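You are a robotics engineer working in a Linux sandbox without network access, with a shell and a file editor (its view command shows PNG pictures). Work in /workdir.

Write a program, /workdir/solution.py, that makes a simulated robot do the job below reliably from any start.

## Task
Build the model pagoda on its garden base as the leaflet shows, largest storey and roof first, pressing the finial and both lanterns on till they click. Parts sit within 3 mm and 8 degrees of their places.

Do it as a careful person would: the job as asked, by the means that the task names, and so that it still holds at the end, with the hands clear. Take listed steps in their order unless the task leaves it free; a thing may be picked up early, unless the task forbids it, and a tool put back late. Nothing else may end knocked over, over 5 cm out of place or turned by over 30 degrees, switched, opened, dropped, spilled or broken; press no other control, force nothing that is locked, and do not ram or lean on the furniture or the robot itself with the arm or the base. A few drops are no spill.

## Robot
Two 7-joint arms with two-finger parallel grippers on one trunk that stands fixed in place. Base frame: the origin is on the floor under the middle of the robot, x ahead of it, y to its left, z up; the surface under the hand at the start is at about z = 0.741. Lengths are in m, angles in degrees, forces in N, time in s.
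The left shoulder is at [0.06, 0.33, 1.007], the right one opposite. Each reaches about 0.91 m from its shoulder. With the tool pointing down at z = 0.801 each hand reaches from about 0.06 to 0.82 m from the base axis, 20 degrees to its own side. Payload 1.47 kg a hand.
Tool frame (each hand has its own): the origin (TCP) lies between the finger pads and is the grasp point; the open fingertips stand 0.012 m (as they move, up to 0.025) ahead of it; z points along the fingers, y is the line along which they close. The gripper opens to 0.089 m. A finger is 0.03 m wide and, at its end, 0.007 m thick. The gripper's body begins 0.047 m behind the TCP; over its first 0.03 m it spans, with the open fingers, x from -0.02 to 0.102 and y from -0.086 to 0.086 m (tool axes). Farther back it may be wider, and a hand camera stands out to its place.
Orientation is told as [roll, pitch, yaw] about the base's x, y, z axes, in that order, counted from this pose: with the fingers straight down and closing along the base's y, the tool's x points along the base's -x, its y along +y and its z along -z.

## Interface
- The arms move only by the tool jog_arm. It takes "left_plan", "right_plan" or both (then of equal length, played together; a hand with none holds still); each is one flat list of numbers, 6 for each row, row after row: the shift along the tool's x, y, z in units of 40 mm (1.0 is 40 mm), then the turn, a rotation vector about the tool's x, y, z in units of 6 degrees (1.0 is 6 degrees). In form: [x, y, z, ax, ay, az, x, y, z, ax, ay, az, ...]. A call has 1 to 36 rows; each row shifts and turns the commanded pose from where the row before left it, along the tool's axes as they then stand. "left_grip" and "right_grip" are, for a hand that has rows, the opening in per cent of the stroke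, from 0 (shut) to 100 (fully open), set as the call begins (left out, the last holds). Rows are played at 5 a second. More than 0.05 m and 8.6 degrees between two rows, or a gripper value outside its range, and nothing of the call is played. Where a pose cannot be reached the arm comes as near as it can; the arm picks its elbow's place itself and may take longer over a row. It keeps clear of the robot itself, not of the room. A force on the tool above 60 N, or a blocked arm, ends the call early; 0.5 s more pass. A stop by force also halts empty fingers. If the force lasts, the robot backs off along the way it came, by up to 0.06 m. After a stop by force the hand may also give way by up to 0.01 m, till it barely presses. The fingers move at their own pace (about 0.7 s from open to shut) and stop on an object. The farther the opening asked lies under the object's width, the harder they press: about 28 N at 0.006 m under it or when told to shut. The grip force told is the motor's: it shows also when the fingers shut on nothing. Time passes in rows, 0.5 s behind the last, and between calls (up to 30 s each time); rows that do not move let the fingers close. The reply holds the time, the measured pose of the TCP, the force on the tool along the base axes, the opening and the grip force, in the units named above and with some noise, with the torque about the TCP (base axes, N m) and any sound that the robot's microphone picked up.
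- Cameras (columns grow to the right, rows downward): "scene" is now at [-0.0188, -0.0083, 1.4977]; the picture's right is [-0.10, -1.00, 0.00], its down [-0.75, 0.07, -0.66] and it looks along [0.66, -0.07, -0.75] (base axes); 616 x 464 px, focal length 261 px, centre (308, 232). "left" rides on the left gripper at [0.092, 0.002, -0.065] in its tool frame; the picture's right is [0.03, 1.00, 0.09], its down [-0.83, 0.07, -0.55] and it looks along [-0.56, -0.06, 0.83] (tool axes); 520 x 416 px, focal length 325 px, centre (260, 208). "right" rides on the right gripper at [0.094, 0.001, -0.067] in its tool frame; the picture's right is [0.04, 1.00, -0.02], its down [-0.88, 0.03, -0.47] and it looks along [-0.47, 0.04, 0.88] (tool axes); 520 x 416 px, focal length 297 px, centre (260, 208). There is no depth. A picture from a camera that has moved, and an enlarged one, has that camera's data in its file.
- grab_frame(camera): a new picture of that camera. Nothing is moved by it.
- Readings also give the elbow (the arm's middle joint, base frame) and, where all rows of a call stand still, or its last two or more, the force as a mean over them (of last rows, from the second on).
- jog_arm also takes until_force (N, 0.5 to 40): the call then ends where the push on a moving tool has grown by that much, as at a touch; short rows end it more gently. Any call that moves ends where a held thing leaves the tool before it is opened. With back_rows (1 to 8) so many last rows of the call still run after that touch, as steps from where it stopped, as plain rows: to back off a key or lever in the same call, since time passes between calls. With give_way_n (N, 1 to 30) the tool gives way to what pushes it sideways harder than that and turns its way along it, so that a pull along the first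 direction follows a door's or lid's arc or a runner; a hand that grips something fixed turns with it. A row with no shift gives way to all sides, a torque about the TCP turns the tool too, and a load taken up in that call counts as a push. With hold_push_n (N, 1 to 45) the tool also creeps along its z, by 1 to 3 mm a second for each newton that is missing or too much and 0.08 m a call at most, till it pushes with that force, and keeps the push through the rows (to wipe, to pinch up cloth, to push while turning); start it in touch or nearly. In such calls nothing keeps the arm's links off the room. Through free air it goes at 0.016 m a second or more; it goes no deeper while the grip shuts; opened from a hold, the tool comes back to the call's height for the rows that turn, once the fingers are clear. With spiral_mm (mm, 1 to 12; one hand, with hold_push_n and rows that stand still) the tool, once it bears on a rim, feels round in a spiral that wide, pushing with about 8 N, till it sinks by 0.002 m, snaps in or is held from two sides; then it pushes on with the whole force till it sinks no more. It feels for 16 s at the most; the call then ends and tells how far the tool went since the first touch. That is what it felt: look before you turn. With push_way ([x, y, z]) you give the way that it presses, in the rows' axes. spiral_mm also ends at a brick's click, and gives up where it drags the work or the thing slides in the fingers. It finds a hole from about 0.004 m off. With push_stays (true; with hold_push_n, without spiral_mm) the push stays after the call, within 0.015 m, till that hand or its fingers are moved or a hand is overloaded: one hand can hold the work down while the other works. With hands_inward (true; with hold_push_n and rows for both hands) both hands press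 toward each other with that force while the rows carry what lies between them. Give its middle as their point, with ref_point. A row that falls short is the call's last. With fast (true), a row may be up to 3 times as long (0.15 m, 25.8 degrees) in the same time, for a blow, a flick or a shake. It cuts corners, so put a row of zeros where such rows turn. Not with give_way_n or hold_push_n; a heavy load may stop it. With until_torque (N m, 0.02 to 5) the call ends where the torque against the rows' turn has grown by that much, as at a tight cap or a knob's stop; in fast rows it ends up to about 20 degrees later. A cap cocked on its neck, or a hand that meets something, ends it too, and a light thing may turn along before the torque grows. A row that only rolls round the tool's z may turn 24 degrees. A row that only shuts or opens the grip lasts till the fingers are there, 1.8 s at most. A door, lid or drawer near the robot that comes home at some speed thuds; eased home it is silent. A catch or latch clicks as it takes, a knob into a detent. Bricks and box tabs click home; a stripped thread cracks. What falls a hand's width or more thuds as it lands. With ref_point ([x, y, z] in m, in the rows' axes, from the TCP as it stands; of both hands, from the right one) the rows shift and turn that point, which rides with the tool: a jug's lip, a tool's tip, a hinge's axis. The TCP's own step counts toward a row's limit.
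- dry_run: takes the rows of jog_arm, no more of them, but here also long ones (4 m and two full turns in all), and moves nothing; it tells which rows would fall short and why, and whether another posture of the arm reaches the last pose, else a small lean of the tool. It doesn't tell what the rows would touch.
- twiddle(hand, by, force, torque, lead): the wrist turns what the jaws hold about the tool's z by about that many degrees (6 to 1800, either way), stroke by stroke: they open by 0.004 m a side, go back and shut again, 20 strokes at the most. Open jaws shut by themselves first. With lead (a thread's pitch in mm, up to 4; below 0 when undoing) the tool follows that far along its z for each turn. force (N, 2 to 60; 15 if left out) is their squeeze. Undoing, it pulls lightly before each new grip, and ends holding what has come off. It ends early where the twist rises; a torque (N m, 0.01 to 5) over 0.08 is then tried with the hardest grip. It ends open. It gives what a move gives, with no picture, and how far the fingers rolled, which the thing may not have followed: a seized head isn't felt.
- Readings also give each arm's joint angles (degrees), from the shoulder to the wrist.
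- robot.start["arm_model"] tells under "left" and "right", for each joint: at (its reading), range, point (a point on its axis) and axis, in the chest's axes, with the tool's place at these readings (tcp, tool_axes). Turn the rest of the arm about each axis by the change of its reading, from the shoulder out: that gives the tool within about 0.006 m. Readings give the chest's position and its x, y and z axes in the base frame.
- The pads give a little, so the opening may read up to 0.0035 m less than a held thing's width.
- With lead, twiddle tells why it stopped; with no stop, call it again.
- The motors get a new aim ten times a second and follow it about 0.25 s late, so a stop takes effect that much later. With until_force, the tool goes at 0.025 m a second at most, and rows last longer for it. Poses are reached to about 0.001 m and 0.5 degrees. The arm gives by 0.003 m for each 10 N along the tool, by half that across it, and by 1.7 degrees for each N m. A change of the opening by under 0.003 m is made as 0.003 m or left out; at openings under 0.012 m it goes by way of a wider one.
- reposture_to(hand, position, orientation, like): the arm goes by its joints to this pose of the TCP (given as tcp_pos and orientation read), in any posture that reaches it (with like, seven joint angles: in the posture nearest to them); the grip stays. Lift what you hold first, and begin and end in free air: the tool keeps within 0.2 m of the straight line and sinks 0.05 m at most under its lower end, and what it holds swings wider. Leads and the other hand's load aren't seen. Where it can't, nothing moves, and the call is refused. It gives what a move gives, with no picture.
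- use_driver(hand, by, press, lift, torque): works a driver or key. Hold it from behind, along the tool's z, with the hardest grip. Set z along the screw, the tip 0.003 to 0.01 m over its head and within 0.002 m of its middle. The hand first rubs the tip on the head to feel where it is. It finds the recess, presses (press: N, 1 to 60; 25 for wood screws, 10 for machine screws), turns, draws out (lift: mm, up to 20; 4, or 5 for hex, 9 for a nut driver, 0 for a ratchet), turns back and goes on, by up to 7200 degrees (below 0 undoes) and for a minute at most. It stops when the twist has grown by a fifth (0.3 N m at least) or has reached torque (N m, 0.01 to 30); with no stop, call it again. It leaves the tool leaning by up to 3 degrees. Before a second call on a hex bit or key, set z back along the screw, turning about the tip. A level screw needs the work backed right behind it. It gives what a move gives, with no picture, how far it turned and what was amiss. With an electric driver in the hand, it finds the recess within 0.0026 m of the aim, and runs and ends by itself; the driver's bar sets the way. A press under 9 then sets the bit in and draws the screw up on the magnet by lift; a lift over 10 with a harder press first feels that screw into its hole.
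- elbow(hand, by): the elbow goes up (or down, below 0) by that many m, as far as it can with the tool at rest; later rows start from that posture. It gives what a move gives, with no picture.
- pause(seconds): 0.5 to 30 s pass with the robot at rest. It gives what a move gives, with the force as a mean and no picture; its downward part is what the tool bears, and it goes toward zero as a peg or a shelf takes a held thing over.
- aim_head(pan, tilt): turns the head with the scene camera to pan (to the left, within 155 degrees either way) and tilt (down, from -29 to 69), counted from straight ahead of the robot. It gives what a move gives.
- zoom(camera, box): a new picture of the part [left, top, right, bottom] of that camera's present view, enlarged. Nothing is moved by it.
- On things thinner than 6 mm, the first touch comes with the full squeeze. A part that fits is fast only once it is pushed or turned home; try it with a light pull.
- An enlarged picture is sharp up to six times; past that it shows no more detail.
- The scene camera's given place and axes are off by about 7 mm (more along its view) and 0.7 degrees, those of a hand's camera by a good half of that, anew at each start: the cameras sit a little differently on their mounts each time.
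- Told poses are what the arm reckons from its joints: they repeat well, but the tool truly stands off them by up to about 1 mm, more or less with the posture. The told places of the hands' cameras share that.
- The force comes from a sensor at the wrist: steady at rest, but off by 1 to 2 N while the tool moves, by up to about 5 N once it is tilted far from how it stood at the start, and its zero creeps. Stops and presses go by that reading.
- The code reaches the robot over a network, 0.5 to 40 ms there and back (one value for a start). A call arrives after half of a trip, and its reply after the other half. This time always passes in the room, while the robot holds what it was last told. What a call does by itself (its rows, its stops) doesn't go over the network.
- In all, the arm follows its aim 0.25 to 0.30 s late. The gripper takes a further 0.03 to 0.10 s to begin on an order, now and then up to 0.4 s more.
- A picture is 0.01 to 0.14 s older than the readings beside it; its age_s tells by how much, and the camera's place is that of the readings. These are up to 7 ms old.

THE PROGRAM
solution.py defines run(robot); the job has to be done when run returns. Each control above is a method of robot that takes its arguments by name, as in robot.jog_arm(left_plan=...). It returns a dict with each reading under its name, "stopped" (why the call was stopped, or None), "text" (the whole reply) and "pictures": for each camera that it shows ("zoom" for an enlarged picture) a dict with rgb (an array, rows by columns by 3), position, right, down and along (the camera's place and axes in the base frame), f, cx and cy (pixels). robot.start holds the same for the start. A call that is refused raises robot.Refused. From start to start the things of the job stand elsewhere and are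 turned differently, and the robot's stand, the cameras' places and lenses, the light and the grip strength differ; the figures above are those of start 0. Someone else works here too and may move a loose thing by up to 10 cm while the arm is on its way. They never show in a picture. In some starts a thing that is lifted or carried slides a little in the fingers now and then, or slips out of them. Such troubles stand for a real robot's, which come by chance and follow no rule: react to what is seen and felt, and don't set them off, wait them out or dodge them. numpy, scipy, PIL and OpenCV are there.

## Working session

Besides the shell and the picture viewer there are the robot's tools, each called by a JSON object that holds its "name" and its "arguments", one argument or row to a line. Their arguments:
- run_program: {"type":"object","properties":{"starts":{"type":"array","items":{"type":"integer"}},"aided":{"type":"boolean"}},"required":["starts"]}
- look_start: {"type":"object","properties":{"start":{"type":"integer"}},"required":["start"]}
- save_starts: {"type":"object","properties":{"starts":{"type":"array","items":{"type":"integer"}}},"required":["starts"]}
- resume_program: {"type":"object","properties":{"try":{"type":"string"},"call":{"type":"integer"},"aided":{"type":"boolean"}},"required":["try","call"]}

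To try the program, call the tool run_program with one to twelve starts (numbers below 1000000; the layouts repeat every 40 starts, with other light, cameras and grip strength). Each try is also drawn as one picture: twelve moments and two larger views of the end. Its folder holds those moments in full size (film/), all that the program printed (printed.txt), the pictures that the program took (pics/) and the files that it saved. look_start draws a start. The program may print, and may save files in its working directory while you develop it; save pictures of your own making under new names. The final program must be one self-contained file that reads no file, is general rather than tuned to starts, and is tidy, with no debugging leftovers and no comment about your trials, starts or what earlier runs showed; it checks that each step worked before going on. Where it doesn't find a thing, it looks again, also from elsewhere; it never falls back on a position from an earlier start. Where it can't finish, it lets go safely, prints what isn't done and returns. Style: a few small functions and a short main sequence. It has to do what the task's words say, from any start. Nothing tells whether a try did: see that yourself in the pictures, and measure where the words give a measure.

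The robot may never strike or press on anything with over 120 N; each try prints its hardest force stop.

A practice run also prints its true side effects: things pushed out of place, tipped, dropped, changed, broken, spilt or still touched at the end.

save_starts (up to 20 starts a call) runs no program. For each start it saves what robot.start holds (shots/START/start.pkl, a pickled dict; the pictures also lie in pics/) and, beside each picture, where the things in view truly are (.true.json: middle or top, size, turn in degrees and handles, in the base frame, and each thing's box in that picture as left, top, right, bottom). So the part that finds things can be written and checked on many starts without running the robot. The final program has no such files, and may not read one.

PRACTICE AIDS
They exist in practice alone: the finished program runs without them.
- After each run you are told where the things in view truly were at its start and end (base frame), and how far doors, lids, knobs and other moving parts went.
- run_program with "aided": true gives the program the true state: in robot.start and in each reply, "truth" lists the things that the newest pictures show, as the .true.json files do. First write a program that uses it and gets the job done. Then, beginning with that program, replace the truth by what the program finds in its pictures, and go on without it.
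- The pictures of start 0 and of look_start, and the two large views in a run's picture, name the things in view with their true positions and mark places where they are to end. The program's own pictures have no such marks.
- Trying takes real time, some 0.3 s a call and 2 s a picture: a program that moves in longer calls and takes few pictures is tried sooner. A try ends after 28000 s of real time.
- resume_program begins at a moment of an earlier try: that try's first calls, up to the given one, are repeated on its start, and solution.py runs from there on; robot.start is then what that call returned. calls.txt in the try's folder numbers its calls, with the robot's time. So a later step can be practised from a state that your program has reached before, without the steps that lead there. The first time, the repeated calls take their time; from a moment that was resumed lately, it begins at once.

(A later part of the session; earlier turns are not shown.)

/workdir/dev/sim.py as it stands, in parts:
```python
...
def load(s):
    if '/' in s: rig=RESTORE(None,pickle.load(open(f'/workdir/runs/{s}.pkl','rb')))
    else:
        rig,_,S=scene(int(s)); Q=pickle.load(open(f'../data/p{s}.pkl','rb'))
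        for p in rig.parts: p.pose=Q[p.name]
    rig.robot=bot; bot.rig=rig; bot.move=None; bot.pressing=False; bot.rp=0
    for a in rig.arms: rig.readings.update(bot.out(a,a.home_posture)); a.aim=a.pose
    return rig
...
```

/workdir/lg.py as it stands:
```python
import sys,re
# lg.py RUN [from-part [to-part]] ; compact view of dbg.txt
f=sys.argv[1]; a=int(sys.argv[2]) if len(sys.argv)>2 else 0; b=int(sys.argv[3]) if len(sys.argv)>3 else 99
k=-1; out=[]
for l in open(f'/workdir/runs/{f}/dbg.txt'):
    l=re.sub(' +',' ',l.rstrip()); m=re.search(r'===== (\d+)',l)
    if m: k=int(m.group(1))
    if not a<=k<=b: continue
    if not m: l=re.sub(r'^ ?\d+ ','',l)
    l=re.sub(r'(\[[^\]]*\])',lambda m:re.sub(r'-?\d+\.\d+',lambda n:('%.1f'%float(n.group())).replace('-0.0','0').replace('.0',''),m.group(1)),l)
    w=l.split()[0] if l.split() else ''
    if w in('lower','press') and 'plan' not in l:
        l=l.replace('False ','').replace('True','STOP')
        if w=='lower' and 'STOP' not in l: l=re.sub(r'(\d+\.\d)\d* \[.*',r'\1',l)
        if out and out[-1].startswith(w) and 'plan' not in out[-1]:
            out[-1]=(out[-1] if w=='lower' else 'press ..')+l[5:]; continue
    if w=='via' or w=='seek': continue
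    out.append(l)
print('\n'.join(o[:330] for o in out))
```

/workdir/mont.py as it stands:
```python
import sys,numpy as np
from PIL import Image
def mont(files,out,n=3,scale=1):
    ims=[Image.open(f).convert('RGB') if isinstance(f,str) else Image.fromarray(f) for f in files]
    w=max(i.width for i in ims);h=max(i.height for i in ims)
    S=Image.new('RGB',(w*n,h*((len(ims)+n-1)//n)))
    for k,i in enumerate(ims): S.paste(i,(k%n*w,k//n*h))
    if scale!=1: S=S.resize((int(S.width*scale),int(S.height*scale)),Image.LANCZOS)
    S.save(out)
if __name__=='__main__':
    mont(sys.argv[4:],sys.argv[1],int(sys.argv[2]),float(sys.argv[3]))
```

```bash
cd /workdir && cat src/i_rescue.py; cat dev/m_main.py; cat mk.py; cat dev/dbg.py; cat build.py
```

```text
# ---------------------------------------------------------------- getting parts out of tight spots

STRIDE = 9 * MM
RANDOM = np.random.default_rng(0)


def by_trial(point, judge):
    """The best of many tool poses with the point between the fingertips, after some rounds of small changes to the good
    ones. The judge tells which of them it keeps, with the room that each leaves, its cost and one more finding."""
    draws, tip = RANDOM.uniform((0, -35, -45, -13, -5, 2), (360, 75, 45, 13, 5, 8), (8000, 6)), shift(z=fingertips(0))
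    tools = [frame(point) @ attitude(heading, tilt) @ turn("x", roll) @ frame(np.array(inside) * MM) @ inverse(tip)
             for heading, tilt, roll, *inside in draws]
    for spread in (2, 1.5, 1.2, 0.9, 0.6, 0.4, 0.2, 0):
        tools, room, costs, findings = judge(np.array(tools))
        costs = costs + np.interp(room / MM, (-50, 1, 4), (102, 1, 0))
        k, *_ = order = np.argsort(costs)
        good = order[np.sort(np.unique(np.round(3 * tools[order, :3, :2]), axis=0, return_index=True)[1])[:int(10 + 60 * spread)]]
        best = costs[k] if room[k] > 0.3 * MM else np.inf, tools[k], findings[k]
        changes = RANDOM.normal(size=(len(good), 25, 6)) * np.repeat([MM, 0.05], 3) * spread * (np.arange(25) > 0)[:, None]
        tools = [tool @ tip @ twist(change) @ inverse(tip) for tool, some in zip(tools[good], changes) for change in some]
    DBG('  trial', best[0], 'room', room[k] * 1000, findings[k] * 1000)
    return best


def best_pinch(rig, part, fixed):
    """Any hold, at two nearly opposite points, that will do to lift a part from among these obstacles."""
    arm, points = nearer_arm(rig, part), np.linspace(*part.points()[part.mesh.edges.T], 16).reshape(-1, 3)
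    points = points[np.unique(np.round(points / (1.3 * MM)), axis=0, return_index=True)[1]]

    def centred(tool):
        x, y, z = apply(inverse(tool), points).T
        inset = np.minimum(15 * MM - np.abs(x), fingertips(min(np.ptp(y), OPEN)) - z)
        low, high = y[inset > -MM].min(initial=-MM), y[inset > -MM].max(initial=MM)
        a, b = ((x + 1j * z)[(inset > 1.8 * MM) & (np.abs(y - end) < 0.3 * MM)] for end in (low, high))
        skew = np.abs(a[:, None] - b).min(initial=1) / (high - low) + (high - low > OPEN - 15 * MM)
        return skew, tool @ shift(y=(low + high) / 2), min(high - low, OPEN)

    def judge(tools):
        holds = sorted(map(centred, tools), key=first)
        skews, tools, widths = map(np.array, zip(holds[0], *(hold for hold in holds if hold[0] < 0.3)))
        return tools, gaps_on_the_way(tools, widths, 2 * MM, fixed).min(1), arm.effort(tools, fixed) + 4 * skews, widths

    cost, tool, width = by_trial(part.centre(), judge)
    return Move(cost, part, arm, inverse(part.pose) @ tool, width)


def plan_fetch(rig, part, shunned=()):
    """How to lift a part out of a tight spot and lay it down on a free one."""
    move, fixed = best_pinch(rig, part, rig.obstacles([part])), rig.obstacles([part])
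    lean = min(part.shape.leans, key=lambda lean: abs(lean - angle(part.pose[:3, 2], UP)))
    stops = [Place(rig.mat, resting(part, spot, yaw, lean) @ turn("z", spin), drop=drop * MM)
             for spot in free_spots(rig, part, shunned) for yaw in range(0, 360, 30) for drop in (0, 2, 5)
             for spin in range(0, 360, part.shape.period if lean else 360)]
    if not stops:
        return cheapest([])
    tools = np.array([stop.pose(stop.drop) for stop in stops]) @ move.tool
    costs = move.arm.effort(tools, fixed) + crowding(tools, move.width, 4 * MM, fixed) + [stop.drop / (2 * MM) for stop in stops]
    costs += [apart(stop.pose(), part.pose)[1] / 400 + abs(stop.offset[1, 2]) for stop in stops]
    return replace(move, cost=move.cost + 0.1 * costs.min(), place=stops[costs.argmin()])


def plan_clearing(rig, part):
    """How to lay aside the loose part that is most in the way of getting at this one."""
    others = [other for other in rig.loose() if other is not part and not other.long]
    wish = best_pinch(rig, part, rig.obstacles([part, *others]))
    tool = part.pose @ wish.tool
    gap, other = min([(gaps_on_the_way(tool[None], wish.width, 2 * MM, other.pose @ other.boxes).min(), other)
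                      for other in others], key=first, default=(1, None))
    if gap > 2 * MM:
        return cheapest([])
    move = plan_fetch(rig, other, tool @ hand_boxes(wish.width))
    return replace(move, cost=move.cost + wish.cost + 1)


def gains_along(rig, part, way):
    """How much nearer a part comes to more room with each stride that it can slide this way."""
    fixed, floor = rig.obstacles([part]), rig.mat.pose[2, 3]
    tops, strides = fixed[:, 2, 3] + np.abs(fixed[:, 2, :3]).sum(1), np.array([frame(way * k * STRIDE) for k in range(10)])
    gaps, spots = clearances(strides[:, None] @ part.pose @ part.boxes, fixed, 0.12), part.centre() + strides[:, :3, 3]
    free = (gaps > np.minimum(gaps[0], 4 * MM) - 1.5 * MM)[:, tops > part.centre()[2] - 4 * MM].all(1)
    free &= apply(inverse(rig.mat.pose), spots)[:, 0] > (-0.07 if way[0] < 0.2 else -1)
    near = np.clip(1 - gaps / np.clip(2 * (tops - floor), 0.02, 0.12), 0, 1)[:, tops > floor + MM]
    cramped = (near ** 2).sum(1) + 0.2 * ~on_mat(rig.mat, spots, 0)
    counts = 1 + np.flatnonzero(np.logical_and.accumulate(free[1:]))
    return np.maximum.accumulate(((cramped[0] - cramped[counts]) / counts)[::-1])[::-1] * counts


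def best_shove(rig, part, way, gains):
    """How the shut fingers can come down behind a part and shove it this way, and how far."""
    arm, fixed = nearer_arm(rig, part), rig.obstacles([part])

    def judge(tools):
        x, y, z = ((part.centre() - tools[:, None, :3, 3]) @ tools[:, :3, :3])[:, 0].T
        tools = tools[(np.abs(x) < 13.5 * MM) & (np.abs(y) < 5.5 * MM) & (z < fingertips(0) - 1.5 * MM)]
        starts, touching = frame(way * ((part.points() - part.centre()) @ way).min()) @ tools, np.ones(len(tools), bool)
        while touching.any():
            starts[touching] = frame(-way * 2.5 * MM) @ starts[touching]
            touching[touching] = gaps_on_the_way(starts[touching], 0, 0, part.pose @ part.boxes).min(1) < 0.5 * MM
        rooms = np.tile(gaps_on_the_way(starts, 0, 0, fixed).min(1), (len(gains), 1))
        for k in range(len(gains)):
            going = rooms[k] > (-5 * MM if k < 2 else 0)
            moved = frame(way * (k + 1) * STRIDE) @ starts[going, None] @ hand_boxes(0)
            rooms[k:, going] = np.minimum(rooms[k, going], clearances(moved, fixed, 4 * MM).min(1))
        last = np.maximum((rooms > MM).sum(0) - 1, 1)
        costs = 0.8 + 0.4 / np.maximum(gains[last], 0.01) + arm.effort(tools, fixed)
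        return tools, rooms[last, range(len(last))], costs, np.c_[(starts - tools)[:, :3, 3] @ way, (last + 1) * STRIDE]

    cost, tool, (start, length) = by_trial(part.centre(), judge)
    return Move(cost, part, arm, inverse(part.pose) @ frame(way * start) @ tool, 0, push=way * length)


def plan_nudge(rig, part):
    """The best shove along any of a few unlike ways that promise a part more room."""
    ways, moves = [(rig.mat.pose @ turn("z", degrees))[:3, 0] for degrees in range(0, 360, 15)], []
    for way, gains in sorted(((way, gains_along(rig, part, way)) for way in ways), key=lambda one: -one[1].max(initial=0)):
        if gains[1:].max(initial=0) > 0.1 and len(moves) < 3 and all(angle(way, move.push) > 50 for move in moves):
            moves.append(best_shove(rig, part, way, gains))
    return cheapest(moves)


def plan_rescue(rig, part, mishaps):
    """The next move toward freeing a part; the more often gripping it went wrong, the sooner it is shoved."""
    moves = [plan_fetch(rig, part)]
    moves[0].cost += mishaps
    if moves[0].cost > 1.3:
        moves += [plan_clearing(rig, part), plan_nudge(rig, part)]
    DBG('  rescue', [move.cost for move in moves])
    return cheapest(moves)
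_call=Rig.call
def _counted(self,control,**a):
    _N[1]+=1
    q0=self.readings.get(a.get('hand','')+'_joint angles')
    r=_call(self,control,**a)
    if control=='reposture_to':
        if not _MOVES: _MOVES.append(open('moves.txt','w'))
        print(_N[1],a['hand'],repr([q0,np.round(a['like'],1).tolist(),r[a['hand']+'_joint angles'],r[a['hand']+'_contact_force']]),r['text'][:0],file=_MOVES[0],flush=True)
    s=[(k,r[k]) for k in r if 'sound' in k or 'heard' in k]
    if s or (r.get('stopped') and 'as much as' not in r['stopped']): DBG('   !!',_N[1],control,s,r.get('stopped'))
    moved=[]; T=r.get('truth') or []
    for t in (T['things'] if isinstance(T,dict) and 'things' in T else T):
        p=np.array(t['centre'],float)*1000; L=_TRUE.setdefault(t['name'],[])
        if any(a.load is not None and np.linalg.norm(a.load.centre()*1000-p)<25 for a in self.arms):
            L[:]=[q for q in L if np.linalg.norm(q-p)>20]; continue
        k=min(range(len(L)),key=lambda k:np.linalg.norm(L[k]-p),default=None)
        if k is None or np.linalg.norm(L[k]-p)>20: L.append(p)
        elif np.abs(L[k]-p).max()>1.5: moved.append('%s %s'%(t['name'],np.round(p-L[k]))); L[k]=p
    if moved: DBG('   ~~',_N[1],control,*moved[:4],len(moved))
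    return r
_TRUE={}; _MOVES=[]
Rig.call=_counted
def run(robot):
    import traceback
    _OUT[0]=open('dbg.txt','w'); SNAPPING[0]=True; rig=None
    try:
        if RESUME: rig=RESTORE(robot,min(map(_pickle.loads,RESUME),key=lambda S:sum(np.abs(np.subtract(S['readings'][k],robot.start[k])).sum() for k in ('left_joint angles','right_joint angles','t') if k in robot.start)))
        else: rig=Rig(robot); get_ready(rig); survey(rig)
        for k,(part,place) in enumerate(places(rig).items()):
            if part in rig.built: continue
            SAVE('state%02d'%k,STATE(rig)); DBG('=====',k,part.name,'call',_N[1],'t',rig.readings['t'])
            if k>=UPTO: break
            mount(rig,part,place)
    except Exception: DBG(traceback.format_exc()[-900:] if not isinstance(__import__('sys').exc_info()[1],Trouble) else 'ENDED')
    rig.call('aim_head',pan=150,tilt=0); DBG('done',rig.readings['t'])
import sys,pickle
from build import source
upto=int(sys.argv[1]) if len(sys.argv)>1 else 99
res=[pickle.dumps(d.get('state',d)) for f in sys.argv[2:] for d in [pickle.load(open(f,'rb'))]]
import os
s=source(False,['m_main']+os.environ.get('X','').split())+'\nUPTO=%d\nRESUME=%r\n'%(upto,res); compile(s,'s','exec'); open('/workdir/solution.py','w').write(s)
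for f,r in zip(sys.argv[2:],res): print(f,'call',pickle.loads(r)['calls'])
import time as _time, pickle as _pickle, os as _os
def _fmt(a):
    if isinstance(a,np.ndarray) and a.shape==(4,4):
        return '<%.1f %.1f %.1f y%.1f t%.1f>'%(*(a[:3,3]*1000),bearing(a[:3,0]),angle(a[:3,2],UP))
    if isinstance(a,(float,np.floating)): return '%.3f'%a
    if isinstance(a,(list,tuple,np.ndarray)):
        if isinstance(a,np.ndarray) and a.ndim==0: return '%.4f'%a
        return '['+' '.join(('%.2f'%v if isinstance(v,(float,np.floating)) else _fmt(v)) for v in a)+']'
    return str(a)
_T0=_time.time()
_OUT=[None]
def DBG(*a): print('%4d'%(_time.time()-_T0),*[_fmt(v) for v in a],file=_OUT[0],flush=True)
def PACK(v): return dict(jpg=cv2.imencode('.png',v.rgb)[1],pose=v.pose,f=v.f,centre=v.centre,white=v.white,covers=v.covers)
def UNPACK(d): return View(cv2.imdecode(d['jpg'],1),d['pose'],d['f'],d['centre'],d['white'],d['covers'])
def SAVE(n,o): _pickle.dump(o,open(n+'.pkl','wb'))
LASTMARK=[None]
def MARK(*a): LASTMARK[0]=a

_N=[0,0]
def OVERLAY(view,things,others,k=1,count=500,col=(0,255,255)):
    img=cv2.resize(view.rgb,None,fx=k,fy=k,interpolation=cv2.INTER_CUBIC)
    for t in things:
        if t.pose is None: continue
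        p,_=outline(view,t,covers_of(view,t,others),count)
        for u,v in (view.project(apply(t.pose,p))+.5)*k-.5: img[int(round(v)),int(round(u))]=col
    return img
def STATE(rig):
    return dict(calls=_N[1],snaps=_N[0],readings={k:v for k,v in rig.readings.items() if k not in('pictures','truth')},first={c.name:{**c.first,'rgb':np.shape(c.first['rgb'])} for c in [rig.head]+[a.camera for a in rig.arms]},
      cams=[(c.correction,c.green,c.grey_by_green) for c in [rig.head]+[a.camera for a in rig.arms]],arms=[(a.mount,a.aim) for a in rig.arms],scale=rig.base.mm/MM,poses=[t.pose for t in rig.things],built=[rig.parts.index(p) for p in rig.built])
def RESTORE(robot,S):
    class R: start={**S['readings'],'pictures':{n:{**p,'rgb':np.zeros(p['rgb'],np.uint8)} for n,p in S['first'].items()}}
    rig=Rig(R); rig.robot=robot; _N[:]=S['snaps'],S['calls']
    for c,v in zip([rig.head]+[a.camera for a in rig.arms],S['cams']): c.correction,c.green,c.grey_by_green=v
    for a,v in zip(rig.arms,S['arms']): a.mount,a.aim=v
    furnish(rig,S['poses'][3],S['scale'])
    for t,p in zip(rig.things,S['poses']): t.pose=p
    rig.built=[rig.parts[k] for k in S['built']]
    return rig
SNAPPING=[False]
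def SNAP(name,views,things,rig):
    if not SNAPPING[0]: return
    _N[0]+=1; n='s%03d_%s_%s'%(_N[0],name,things[-1].name.replace(' ',''))
    cv2.imwrite(n+'.jpg',np.hstack([OVERLAY(v,things,rig.things) for v in views])[...,::-1],[1,96])
    SAVE(n,dict(state=STATE(rig),views=[dict(PACK(v),jpg=cv2.imencode('.jpg',v.rgb,[1,97])[1]) for v in views]))
import sys,glob,re
def source(final=False,extra=()):
    parts=[open(f).read().strip('\n') for f in sorted(glob.glob('/workdir/src/*.py'))]
    s='\n\n\n'.join(parts)+'\n'
    if final: return re.sub(r'^ *(DBG|SNAP|MARK)\(.*\n','',s,flags=re.M)
    return s+'\n\n'+'\n'.join(open('/workdir/dev/'+f+'.py').read() for f in ('dbg',*extra))
if __name__=='__main__':
    a=sys.argv[1:]
    s=source(a==['final'],[] if a==['final'] else a); compile(s,'solution.py','exec'); open('/workdir/solution.py','w').write(s); print(s.count('\n'),'lines')
```

```bash
cd /workdir && python3 lg.py 031_start11 | cut -c1-220 | head -80
```

```text
 202 ===== 0 left lantern call 102 t 113.000
inspect left lantern 0.526 <601.8 -243.0 752.1 y63.3 t85.7>
plan left lantern 1.502 [inf 1.3] [0.4 0.4]
move left lantern right 1.502 tool <-23.0 0.0 30.8 y0.0 t120.0> to <503.9 27.9 757.1 y35.1 t0.0>
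hover 0.346 <601.3 -243.1 752.3 y63.2 t85.7> <615.2 -217.2 813.3 y63.3 t154.2>
down [0.7 -0.2 0.4 -0.8 -1.1 -1.5]
gripped 19.642 19.100 16.3000 [0.3 0.4 0.1]
watch 0.483 off [-0.3 0.1 25.4 0 0.5 0.5] moved [0.5 -0.2 -0.3 0.5 -0.5 -0.2] support [0.5]
watch 0.486 off [-0.2 0 4.7 0.2 -0.2 0.2] moved [-0.1 -0.1 0 0.2 -0.1 0] support [0.4]
lower [0 0] 1.8
watch 0.532 off [0.1 -0.2 1.4 -0.1 0 -0.7] moved [0.2 0.1 1.4 -0.3 0 -0.9] support [0.4]
press plan 0 [330 0 0] 0.002
hover 0.467 <504.0 27.9 758.7 y34.5 t0.1> <504.4 27.7 845.1 y-30.2 t179.9>
down [-0.2 -0.2 -0.2 1.6 1.6 3.4]
press .. [-1.2 0.3 5.8] [0.4 0.2 11.4]
!! 161 jog_arm [[heard snap]] None
~~ 161 jog_arm stone lantern [ 0. 0. -2.] 1
!! 162 jog_arm [] stopped in row 5 (left hand): the held thing left the tool; the commanded pose is now the measured one
 362 ===== 1 right lantern call 163 t 212.900
inspect right lantern 0.441 <713.1 -381.1 743.9 y-152.6 t68.8>
plan right lantern inf [inf inf] [0.4 0.4]
trial inf room -0.472 19.695
trial inf room -0.274 19.688
trial 2.027 room 4.000 [-29.7 27]
trial 2.228 room 4.000 [-32.5 36]
rescue [inf inf 2]
nudge right lantern 2.027 <702.9 -349.6 770.9 y-143.0 t145.7> [-4.6 -26.6 0]
hover 0.328 <712.8 -381.1 744.7 y-152.6 t68.9> <697.0 -344.2 810.7 y-142.8 t145.6>
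down [-0.5 -0.2 0.3 2.9 -4.3 -1.1]
nudged [-5.8 -27.3 0.3] [0.7 0.4 0.4]
inspect right lantern 0.433 <714.9 -390.9 744.9 y-133.0 t70.1>
gone finial 0.192
survey [finial] missing []
inspect right lantern 0.462 <714.9 -390.9 744.6 y-133.1 t70.1>
plan right lantern inf [inf inf] [0.4 0.4]
trial 0.584 room 4.807 19.921
rescue [0.9]
move right lantern right 0.861 tool <-18.8 11.5 34.5 y-69.1 t132.0> to <551.1 -255.6 752.3 y88.2 t86.0>
tight route 0.750
hover 0.388 <714.7 -391.3 744.3 y-133.1 t70.1> <705.4 -423.8 811.7 y174.8 t154.5>
down [0.4 0.1 0.7 -0.3 -2.3 2]
gripped 19.921 19.600 16.8000 [-0.1 -0.6 0.2]
!! 253 jog_arm [] stopped in row 8 (right hand): the held thing left the tool; the commanded pose is now the measured one
mishap the fingers do not hold the right lantern as they should 12.400 <714.7 -390.9 782.8 y-133.1 t70.1>
TROUBLE the fingers do not hold the right lantern as they should
tight route 0.750
survey [right lantern] missing [right lantern]
survey [right lantern] missing [right lantern]
survey [right lantern] missing [right lantern]
TROUBLE the right lantern is not to be found
ENDED
done 421.000
```

```bash
cd /workdir && python3 lg.py 031_start18 | cut -c1-200 | head -130
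```

```text
 185 ===== 0 left lantern call 103 t 108.500
inspect left lantern 0.557 <697.3 -106.8 743.8 y115.1 t0.0>
plan left lantern 0.419 [0.4 0.4] [0.4 0.4]
move left lantern right 0.419 tool <0.0 3.5 48.1 y-90.0 t170.0> to <558.5 138.0 757.6 y124.4 t0.0>
hover 0.452 <697.2 -106.9 744.0 y115.1 t0.0> <693.8 -108.1 832.7 y25.0 t170.0>
down [0.2 -0.2 0.1 -1.6 -0.2 1.3]
~~ 119 jog_arm heart pillar [-6. -2. 0.] 1
gripped 20.896 20.400 22.4000 [0.6 -0.4 -0.3]
~~ 120 jog_arm heart pillar [3. 1. 0.] 1
watch 0.396 off [1.4 0.3 26.2 0.1 -0.3 0.4] moved [-0.5 -0.7 -0.1 0.4 0.1 -0.2] support [0.5]
watch 0.393 off [-0.1 -0.2 5.6 0.1 0 0.3] moved [0.1 -0.4 0 -0.3 -0.2 0] support [0.4]
lower [-0.3 0.2] 1.7
watch 0.445 off [0 0 1.5 0 0 -0.8] moved [-0.1 0.3 1.5 0.1 -0.2 -1.1] support [0.4]
press plan 0 [345 0 0] 0.003
hover 0.428 <558.8 137.4 759.2 y123.5 t0.0> <558.4 138.0 847.7 y-14.7 t179.9>
down [-0.1 -0.4 -0.2 -1.7 -0.3 -5.5]
press .. [-0.9 0 7.2] [-0.4 -0.1 12.2]
!! 159 jog_arm [[heard snap]] None
~~ 159 jog_arm stone lantern [ 0. 1. -2.] 1
 326 ===== 1 right lantern call 161 t 199.600
inspect right lantern 0.545 <767.4 -271.9 744.1 y-77.9 t85.9>
plan right lantern inf [inf inf] [0.4 0.4]
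trial inf room -3.311 20.855
trial inf room -3.251 20.937
trial 4.555 room 1.094 [-35.5 36]
trial 3.142 room 4.000 [-39.3 36]
rescue [inf inf 3.1]
nudge right lantern 3.142 <769.6 -330.3 770.0 y85.1 t151.3> [-2.8 35.9 0]
hover 0.453 <767.1 -272.1 744.4 y-77.9 t85.9> <767.1 -329.9 807.1 y85.4 t151.3>
down [0.1 -0.2 -0.5 -1.5 -1.2 -3]
nudged [-1.6 18.6 0.7] [0.8 -0.4 -0.9]
inspect right lantern 0.518 <767.1 -259.5 744.2 y-78.2 t85.9>
plan right lantern inf [inf inf] [0.4 0.4]
trial inf room -4.921 20.885
trial inf room -4.097 20.981
trial 3.675 room 3.611 [-39.3 27]
trial 5.069 room 3.543 [-35.5 45]
rescue [inf inf 3.7]
nudge right lantern 3.675 <768.8 -318.6 769.5 y87.3 t152.1> [-2.1 26.9 0]
hover 0.481 <766.7 -259.4 744.4 y-78.2 t85.9> <766.5 -318.6 806.4 y87.1 t152.0>
down [0.1 0.4 -0.7 -0.2 2.5 3.6]
nudged [-2.1 14.3 0.2] [0.6 -0.4 -0.4]
inspect right lantern 0.501 <767.2 -250.8 744.3 y-78.6 t85.9>
plan right lantern inf [inf inf] [0.4 0.4]
trial inf room -5.013 35.200
trial inf room -5.091 20.818
trial 4.185 room 2.113 [-39.3 27]
trial 6.389 room 2.684 [-38 54]
rescue [inf inf 4.2]
nudge right lantern 4.185 <768.2 -310.8 769.4 y87.1 t143.1> [-2.1 26.9 0]
tight route 0.750
hover 0.488 <766.7 -251.2 744.4 y-78.6 t85.9> <765.9 -310.7 807.7 y87.3 t142.9>
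down [-0.4 -0.6 -0.3 0 2.9 -1.7]
nudged [-1.2 17.2 0.6] [0.5 -0.5 -0.8]
inspect right lantern 0.512 <768.0 -242.4 744.0 y-80.8 t85.8>
gone pillar 0.159
gone finial 0.147
~~ 251 reposture_to spire finial [ 4. -1. 0.] 1
pillar 0.098 <772.7 -328.2 736.6 y0.0 t0.4>
survey [pillar finial] missing [pillar]
pillar 0.104 <773.1 -328.1 736.9 y-0.0 t0.3>
survey [pillar] missing [pillar]
pillar 0.053 <795.0 -282.3 737.0 y-0.0 t0.6>
survey [pillar] missing [pillar]
inspect right lantern 0.414 <768.4 -242.2 744.1 y-81.6 t85.8>
plan right lantern inf [inf inf] [0.4 0.4]
trial 0.811 room 2.016 39.083
rescue [0.8]
move right lantern right 0.854 tool <-23.0 -11.0 18.7 y143.9 t90.7> to <556.2 208.4 752.6 y-78.7 t86.0>
hover 0.313 <768.2 -242.2 744.3 y-81.6 t85.8> <760.1 -258.6 806.7 y20.1 t126.0>
~~ 343 jog_arm heart pillar [2. 0. 0.] 1
down [0 0.2 0 -0.8 1.8 2]
gripped 39.083 38.800 27.2000 [-0.7 -1.5 -0.8]
!! 347 reposture_to [] stopped (right hand): the held thing left the tool; the commanded pose is now the measured one
OTHER POSTURE [4.7 30.6 0.6 113.3 -2.1 -17.8 -7.1] [37.3 51.9 8.8 67.2 14.3 44.8 -65.8] [2.8 39.8 19.5 98.4 5.3 1.7 -31.9]
mishap the right arm did not get where it should: stopped (right hand): the held thing left the tool; the commanded pose is now the measured one 32.000 <748.1 -63.2 851.9 y-125.9 t86.2>
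TROUBLE the right arm did not get where it should: stopped (right hand): the held thing left the tool; the commanded pose is now the measured one
pillar 0.122 <620.3 -307.2 743.7 y-0.0 t0.4>
survey [right lantern pillar] missing [pillar]
pillar 0.055 <778.3 -221.2 736.6 y0.0 t0.2>
survey [pillar] missing [pillar]
pillar 0.088 <811.3 -266.5 736.6 y-0.0 t0.5>
survey [pillar] missing [pillar]
inspect right lantern 0.564 <695.5 -30.8 752.2 y160.1 t85.6>
plan right lantern 1.318 [1.1 1.3] [0.4 0.4]
move right lantern left 1.318 tool <-22.7 0.0 36.8 y180.0 t140.0> to <566.1 39.0 757.6 y-115.6 t0.0>
hover 0.549 <694.8 -30.5 752.4 y160.1 t85.6> <662.8 -19.0 815.1 y-19.7 t134.3>
down [0.1 0.3 -0.4 0.3 1.2 -1.9]
gripped 20.896 20.400 24.5000 [-1.1 0.5 -0.1]
watch 0.425 off [0.4 0 24.8 0.4 0.5 -0.3] moved [-0.4 -0.1 0.7 -0.1 0.5 0.5] support [0.4]
watch 0.342 off [0.2 0.4 5.4 0.2 -0.1 0.5] moved [-0.5 0.1 -0.2 -0.2 -0.1 -0.2] support [0.3]
lower [0.1 0.1] 1.5
watch 0.430 off [0 -0.1 1.5 -0.1 0 0.6] moved [0 0 1.5 0.3 0.2 0.7] support [0.3]
press plan 0 [330 0 0] 0.001
hover 0.429 <566.4 39.1 759.1 y-115.0 t0.0> <566.2 38.8 847.9 y-30.1 t179.8>
down [0 -0.4 -0.4 0.1 3.2 1.6]
press .. [-0.7 0.3 7.6] [-0.1 0 12.3]
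!! 485 jog_arm [[heard snap]] None
~~ 486 jog_arm stone lantern [ 0. 0. -2.] 1
1150 ===== 2 stair call 487 t 625.600
pillar 0.084 <766.8 -327.6 736.5 y0.0 t0.3>
survey [pillar] missing [pillar]
pillar 0.080 <764.2 -327.5 736.4 y0.0 t0.5>
survey [pillar] missing [pillar]
pillar 0.107 <807.5 -264.8 736.5 y-0.0 t0.1>
survey [pillar] missing [pillar]
inspect stair 0.553 <689.5 -150.9 743.5 y-62.4 t0.3>
plan stair 2.993 [2.3 1.3] [2.7 2.8]
move stair right 2.993 tool <-8.0 0.0 30.3 y0.0 t180.0> to <597.3 91.2 753.1 y4.4 t0.0>
hover 0.359 <689.3 -151.0 743.4 y-62.3 t0.3> <685.8 -143.6 807.6 y-62.2 t179.7>
down [-0.1 -0.2 0.6 -1.1 -0.2 -1.6]
gripped 29.793 29.600 27.3000 [0 0.1 -0.4]
watch 0.412 off [-3.6 -0.1 24.3 -0.3 0.1 -0.2] moved [-0.1 -0.2 0.7 -0.2 0 0.1] support [0.4]
watch 0.358 off [0.1 -0.2 4.5 -0.2 -0.1 -0.2] moved [0.6 0.6 0.5 0 0.2 -0.1] support [0.3]
lower [0.4 0.3] 3.1 [0.3 1.5] 3.1 [0.5 0.7] 3.1 [0.8 -0.1] 2.9
watch 0.368 off [0.3 -0.1 9.1 0.5 -0.1 -0.1] moved [0.3 -0.4 -0.3 0.2 0 0] support [0.4]
watch 0.348 off [0 -0.7 5.7 -0.2 -0.3 0] moved [-0.2 0.2 0.5 -0.2 0.2 -0.2] support [0.4]
lower [0.4 -0.2] 3.3 STOP [0.7 0] 3.135 [-0.1 -0.6 -0.1] [-0.3 0.8] 3.1 [-0.1 -0.3] 3.0
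watch 0.384 off [0.2 0.7 9.2 0.6 -0.2 0.1] moved [0.2 -0.5 -0.6 0.3 0.4 -0.1] support [0.4]
watch 0.360 off [-1.2 -0.6 5.3 -0.2 0.1 0] moved [-0.2 0.4 0.4 -0.3 -0.3 0.1] support [0.3]
lower STOP [-0.3 -0.2] 2.923 [0.4 -0.2 0.1] [0.7 0.3] 3.0 [0.2 1] 3.4 STOP [-0.6 -1] 2.909 [0.3 -0.2 -0.1]
mishap the stair does not go in 29.600 <596.3 89.9 764.8 y4.4 t0.4>
TROUBLE the stair does not go in
pillar 0.107 <791.0 -267.0 736.7 y0.0 t0.6>
survey [pillar] missing [pillar]
pillar 0.107 <791.0 -267.0 736.7 y0.0 t0.6>
survey [pillar] missing [pillar]
pillar 0.067 <800.3 -281.8 736.9 y-0.0 t0.9>
survey [pillar] missing [pillar]
inspect stair 0.548 <690.0 -151.1 743.2 y-62.3 t0.3>
```

```bash
cd /workdir && ls runs/031_start18 | head -60; ls runs/031_start18/film; python3 lg.py 031_start18 2 | cut -c1-200 | sed -n 30,70p; cat dev/show.py dev/lib.py
```

```text
calls.txt
dbg.txt
film
film.png
moves.txt
pics
printed.txt
s001_survey_finial.jpg
s001_survey_finial.pkl
s002_inspect_leftlantern.jpg
s002_inspect_leftlantern.pkl
s003_hover_leftlantern.jpg
s003_hover_leftlantern.pkl
s004_watch_leftlantern.jpg
s004_watch_leftlantern.pkl
s005_watch_leftlantern.jpg
s005_watch_leftlantern.pkl
s006_watch_leftlantern.jpg
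s006_watch_leftlantern.pkl
s007_hover_leftlantern.jpg
s007_hover_leftlantern.pkl
s008_inspect_rightlantern.jpg
s008_inspect_rightlantern.pkl
s009_hover_rightlantern.jpg
s009_hover_rightlantern.pkl
s010_inspect_rightlantern.jpg
s010_inspect_rightlantern.pkl
s011_hover_rightlantern.jpg
s011_hover_rightlantern.pkl
s012_inspect_rightlantern.jpg
s012_inspect_rightlantern.pkl
s013_hover_rightlantern.jpg
s013_hover_rightlantern.pkl
s014_inspect_rightlantern.jpg
s014_inspect_rightlantern.pkl
s015_gone_pillar.jpg
s015_gone_pillar.pkl
s016_gone_finial.jpg
s016_gone_finial.pkl
s017_survey_finial.jpg
s017_survey_finial.pkl
s018_survey_finial.jpg
s018_survey_finial.pkl
s019_survey_finial.jpg
s019_survey_finial.pkl
s020_inspect_rightlantern.jpg
s020_inspect_rightlantern.pkl
s021_hover_rightlantern.jpg
s021_hover_rightlantern.pkl
s022_survey_finial.jpg
s022_survey_finial.pkl
s023_survey_finial.jpg
s023_survey_finial.pkl
s024_survey_finial.jpg
s024_survey_finial.pkl
s025_inspect_rightlantern.jpg
s025_inspect_rightlantern.pkl
s026_hover_rightlantern.jpg
s026_hover_rightlantern.pkl
s027_watch_rightlantern.jpg
00_0s.png
01_22s.png
02_56s.png
03_80s.png
04_105s.png
05_166s.png
06_257s.png
07_368s.png
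08_463s.png
09_570s.png
10_782s.png
11_908s.png
survey [pillar] missing [pillar]
inspect stair 0.548 <690.0 -151.1 743.2 y-62.3 t0.3>
plan stair 3.009 [2.4 1.3] [2.7 2.8]
move stair right 3.009 tool <-8.0 0.0 30.3 y0.0 t180.0> to <597.3 91.2 753.1 y4.4 t0.0>
hover 0.363 <689.6 -151.2 743.3 y-62.3 t0.3> <686.5 -143.5 807.2 y-62.4 t179.6>
down [-0.2 -0.8 -0.3 0.7 1.4 2.1]
gripped 29.793 29.600 27.0000 [0.4 0 -0.6]
watch 0.397 off [-2.2 1.2 25.2 -0.3 -0.2 -0.4] moved [0.6 -1 -0.4 -0.1 0.1 0.3] support [0.4]
watch 0.356 off [-0.5 -0.7 4 -0.5 -0.3 0.3] moved [-0.2 0.6 1 -0.2 0.1 -0.2] support [0.3]
lower [0.5 0.7] 3.3 STOP [0.9 1.2] 3.434 [0.3 -0.3 0] [-0.2 0.3] 3.4 [-0.6 -0.7] 3.2
watch 0.395 off [-1.2 -1 9.1 -0.1 0.4 0.2] moved [-0.1 0 -0.1 -0.1 -0.3 0] support [0.4]
watch 0.396 off [-0.7 0.4 5.6 0.7 -0.2 -0.5] moved [-0.1 0.2 0.1 0.4 0.1 0.2] support [0.4]
lower [0.3 0.5] 3.3 STOP [0.4 -0.1] 3.491 [0.4 -0.4 -0.1] [0.2 0.9] 3.4 [-0.9 -0.7] 3.0
watch 0.361 off [-0.9 -0.8 8.5 -0.1 0.4 0] moved [0.2 -0.2 -0.1 -0.1 -0.2 -0.1] support [0.4]
watch 0.346 off [-0.5 -0.1 5.5 0.1 -0.3 -0.1] moved [0.1 0 0 0.1 0.1 0.1] support [0.4]
lower STOP [0 0.5] 3.739 [0.3 -0.4 -0.2] [0.7 -1] 0.4
watch 0.388 off [0.3 -0.8 -0.6 -0.1 -0.7 0.1] moved [-0.4 0.2 -0.6 -0.2 -0.4 0.2] support [0.3]
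1708 ===== 3 storey 1 call 805 t 904.700
done 907.900
from lib import *
import os
ims=[]; k=float(os.environ.get('K',1))
for f in sys.argv[1:]:
    n=os.path.basename(glob.glob('/workdir/runs/'+f+'*.pkl')[0])[:-4].split('_')[-1]
    rig,V=snap(f); T=[p for p in rig.parts if p.name.replace(' ','')==n or p in rig.built or os.environ.get('ALL')]
    ims+=[draw(v,[rig.base]+T,k,rig.things,count=300) for v in V]
mont(ims,'../pics/m.png',int(os.environ.get('C',2)),1)
import sys,json,pickle,glob,time
sys.path.insert(0,'/workdir')
from mont import mont
from build import source
open('/tmp/lib_src.py','w').write(source())
exec(compile(source(),'/tmp/lib_src.py','exec'))
np.set_printoptions(precision=3,suppress=True,linewidth=170)
def picture(f):
    d=json.load(open(f.replace('.png','.json'))); d['rgb']=cv2.imread(f)[...,::-1].copy(); return d
def pview(f,corr=np.eye(4),white=150.):
    p=picture(f); return View(p['rgb'],camera_pose(p)@corr,p['f'],np.array([p['cx'],p['cy']])-.5,np.ones(3)*white,np.zeros((0,4,3)))
def draw(view,things,k=1,others=(),col=(0,255,255),count=1200,img=None):
    img=cv2.resize(view.rgb,None,fx=k,fy=k,interpolation=cv2.INTER_CUBIC if k>=1 else cv2.INTER_AREA) if img is None else img
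    for t in things:
        if t.pose is None: continue
        p,_=outline(view,t,covers_of(view,t,others),count)
        for u,v in (view.project(apply(t.pose,p))+.5)*k-.5: img[int(round(v)),int(round(u))]=col
    return img
class Fake:
    class Refused(Exception): pass
    def __init__(s,n): s.start=pickle.load(open(f'/workdir/shots/{n%40}/start.pkl','rb'))
def set_arm(arm,pose,width=None):
    q,ok=arm.kinematics.solve([pose]); R=arm.rig.readings; h=arm.hand
    R[h+'_tcp_pos']=pose[:3,3]; R[h+'_orientation']=Rotation.from_matrix((pose@turn('y',180))[:3,:3]).as_euler('xyz',degrees=True); R[h+'_joint angles']=q[0]
    if width is not None: R[h+'_width']=width
def snap(f):
    f=glob.glob('/workdir/runs/'+f+'*.pkl')[0]; D=pickle.load(open(f,'rb')); return RESTORE(None,D['state']),[UNPACK(v) for v in D['views']]
def six(T): return untwist(T)*np.repeat([1000,57.3],3)
```

View /workdir/runs/031_start18/film.png

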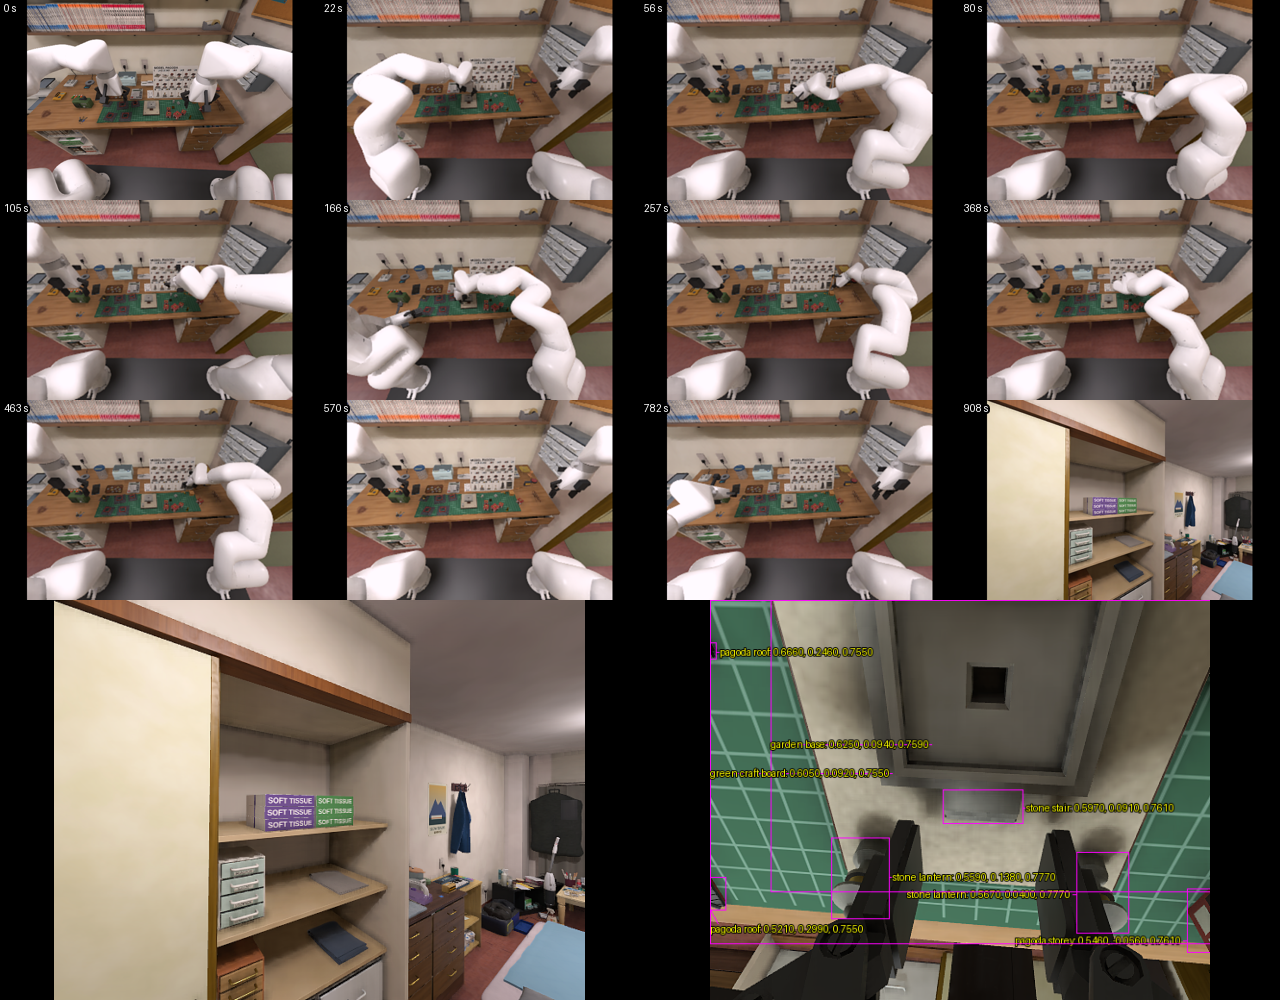

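```bash
cd /workdir && sed -n 100,125p runs/031_start18/calls.txt | cut -c1-200; grep -n "pillar" runs/031_start18/dbg.txt | head -8 | cut -c1-200
```

```text
100 108.5 s zoom
101 108.6 s zoom
102 108.6 s zoom
103 108.6 s zoom
104 136.2 s reposture_to
105 137.2 s pause
106 137.2 s grab_frame
107 137.2 s zoom
108 139.1 s reposture_to
109 140.1 s pause
110 140.1 s grab_frame
111 140.1 s zoom
112 147.9 s jog_arm
113 149.9 s reposture_to
114 150.9 s reposture_to
115 151.9 s pause
116 152.0 s grab_frame
117 152.0 s zoom
118 155.8 s jog_arm
119 157.3 s jog_arm
120 159.9 s jog_arm
121 161.2 s reposture_to
122 162.8 s reposture_to
123 165.6 s reposture_to
124 166.7 s pause
125 166.7 s grab_frame
26: 179   pillar 0.431 <710.3 -272.0 744.2 y0.1 t1.6>
30: 185 survey [left lantern right lantern stair storey 1 roof 1 storey 2 roof 2 storey 3 roof 3 storey 4 roof 4 storey 5 roof 5 pillar spire block ringed spire finial] missing []
37: 238    ~~ 119 jog_arm heart pillar [-6. -2.  0.] 1
39: 245    ~~ 120 jog_arm heart pillar [3. 1. 0.] 1
94: 705 gone pillar 0.159
97: 746   pillar 0.098 <772.7 -328.2 736.6 y0.0 t0.4>
98: 746   seek [731.12 -237.54 743.60] [pillar <744.4 -197.0 743.6 y-0.1 t0.9>] [0.05]
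99: 746   seek [528.95 -555.99 743.55] [pillar <509.8 -561.8 743.6 y0.2 t1.9>] [0.05]
```

```bash
cd /workdir && ls runs/031_start18/pics | wc -l; ls runs/031_start18/pics | sed -n 1,400p | grep png | tr '\n' ' ' | cut -c1-3000; cat mont.py; cat shots/18/pics/*scene.true.json | python3 -c "
import json,sys
d=json.load(sys.stdin)
for t in (d['things'] if isinstance(d,dict) else d):
    print(t['name'],t.get('centre'),t.get('size'))
" | grep -E "pillar|holder|lantern|finial|block|base"
```

```text
754
000_left.png 000_right.png 000_scene.png 009_scene.png 010_zoom.png 015_left.png 016_zoom.png 024_left.png 025_zoom.png 033_left.png 034_zoom.png 042_left.png 043_zoom.png 046_left.png 047_zoom.png 054_right.png 055_zoom.png 065_right.png 066_zoom.png 071_right.png 072_zoom.png 078_right.png 079_zoom.png 085_right.png 086_zoom.png 092_left.png 093_zoom.png 094_zoom.png 095_zoom.png 096_zoom.png 100_left.png 101_zoom.png 102_zoom.png 103_zoom.png 104_zoom.png 109_right.png 110_zoom.png 111_zoom.png 112_zoom.png 113_zoom.png 116_right.png 117_zoom.png 118_zoom.png 119_zoom.png 120_zoom.png 124_right.png 125_zoom.png 128_right.png 129_zoom.png 135_right.png 136_zoom.png 146_left.png 147_zoom.png 148_right.png 149_zoom.png 152_left.png 153_zoom.png 154_right.png 155_zoom.png 160_left.png 161_zoom.png 162_right.png 163_zoom.png 171_left.png 172_zoom.png 190_right.png 191_zoom.png 198_right.png 199_zoom.png 211_right.png 212_zoom.png 221_right.png 222_zoom.png 228_right.png 229_zoom.png 238_right.png 239_zoom.png 248_right.png 249_zoom.png 255_right.png 256_zoom.png 265_right.png 266_zoom.png 274_right.png 275_zoom.png 281_right.png 282_zoom.png 286_left.png 287_zoom.png 288_zoom.png 289_zoom.png 290_zoom.png 293_left.png 294_zoom.png 295_zoom.png 296_zoom.png 297_zoom.png 302_right.png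 303_zoom.png 304_zoom.png 305_zoom.png 306_zoom.png 309_right.png 310_zoom.png 311_zoom.png 312_zoom.png 313_zoom.png 317_left.png 318_zoom.png 319_zoom.png 320_zoom.png 321_zoom.png 325_right.png 326_zoom.png 327_zoom.png 328_zoom.png 330_zoom.png 333_right.png 334_zoom.png 335_zoom.png 336_zoom.png 337_zoom.png 341_left.png 342_zoom.png 343_zoom.png 344_zoom.png 345_zoom.png 348_left.png 349_zoom.png 350_zoom.png 351_zoom.png 352_zoom.png 356_right.png 357_zoom.png 358_zoom.png 359_zoom.png 360_zoom.png 364_right.png 365_zoom.png 370_right.png 371_zoom.png 376_right.png 377_zoom.png 389_left.png 390_zoom.png 391_zoom.png 392_zoom.png 393_zoom.png 396_left.png 397_zoom.png 398_zoom.png 399_zoom.png 400_zoom.png 404_right.png 405_zoom.png 406_zoom.png 407_zoom.png 408_zoom.png 412_right.png 413_zoom.png 414_zoom.png 415_zoom.png 416_zoom.png 420_left.png 421_zoom.png 422_zoom.png 423_zoom.png 424_zoom.png 428_right.png 429_zoom.png 430_zoom.png 431_zoom.png 432_zoom.png 435_right.png 436_zoom.png 437_zoom.png 438_zoom.png 439_zoom.png 444_left.png 445_zoom.png 446_zoom.png 447_zoom.png 448_zoom.png 451_left.png 452_zoom.png 453_zoom.png 454_zoom.png 455_zoom.png 459_right.png 460_zoom.png 461_zoom.png 462_zoom.png 463_zoom.png 466_right.png 467_zoom.png 470_right.png 471_zoom.png 478_left.png 479_zoom.png 490_right.png 
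import sys,numpy as np
from PIL import Image
def mont(files,out,n=3,scale=1):
    ims=[Image.open(f).convert('RGB') if isinstance(f,str) else Image.fromarray(f) for f in files]
    w=max(i.width for i in ims);h=max(i.height for i in ims)
    S=Image.new('RGB',(w*n,h*((len(ims)+n-1)//n)))
    for k,i in enumerate(ims): S.paste(i,(k%n*w,k//n*h))
    if scale!=1: S=S.resize((int(S.width*scale),int(S.height*scale)),Image.LANCZOS)
    S.save(out)
if __name__=='__main__':
    mont(sys.argv[4:],sys.argv[1],int(sys.argv[2]),float(sys.argv[3]))
heart pillar [0.714, -0.27, 0.88] [0.01, 0.01, 0.271]
spire block [0.635, -0.099, 0.75] [0.024, 0.024, 0.012]
spire finial [0.717, -0.242, 0.751] [0.014, 0.014, 0.025]
stone lantern [0.697, -0.107, 0.763] [0.021, 0.021, 0.038]
```

```bash
cd /workdir/runs/031_start18/pics && python3 /workdir/mont.py /workdir/pics/m.png 3 0.85 116_right.png 190_right.png 198_right.png 221_right.png 228_right.png 248_right.png 255_right.png 265_right.png 281_right.png
```

```text
(no output)
```

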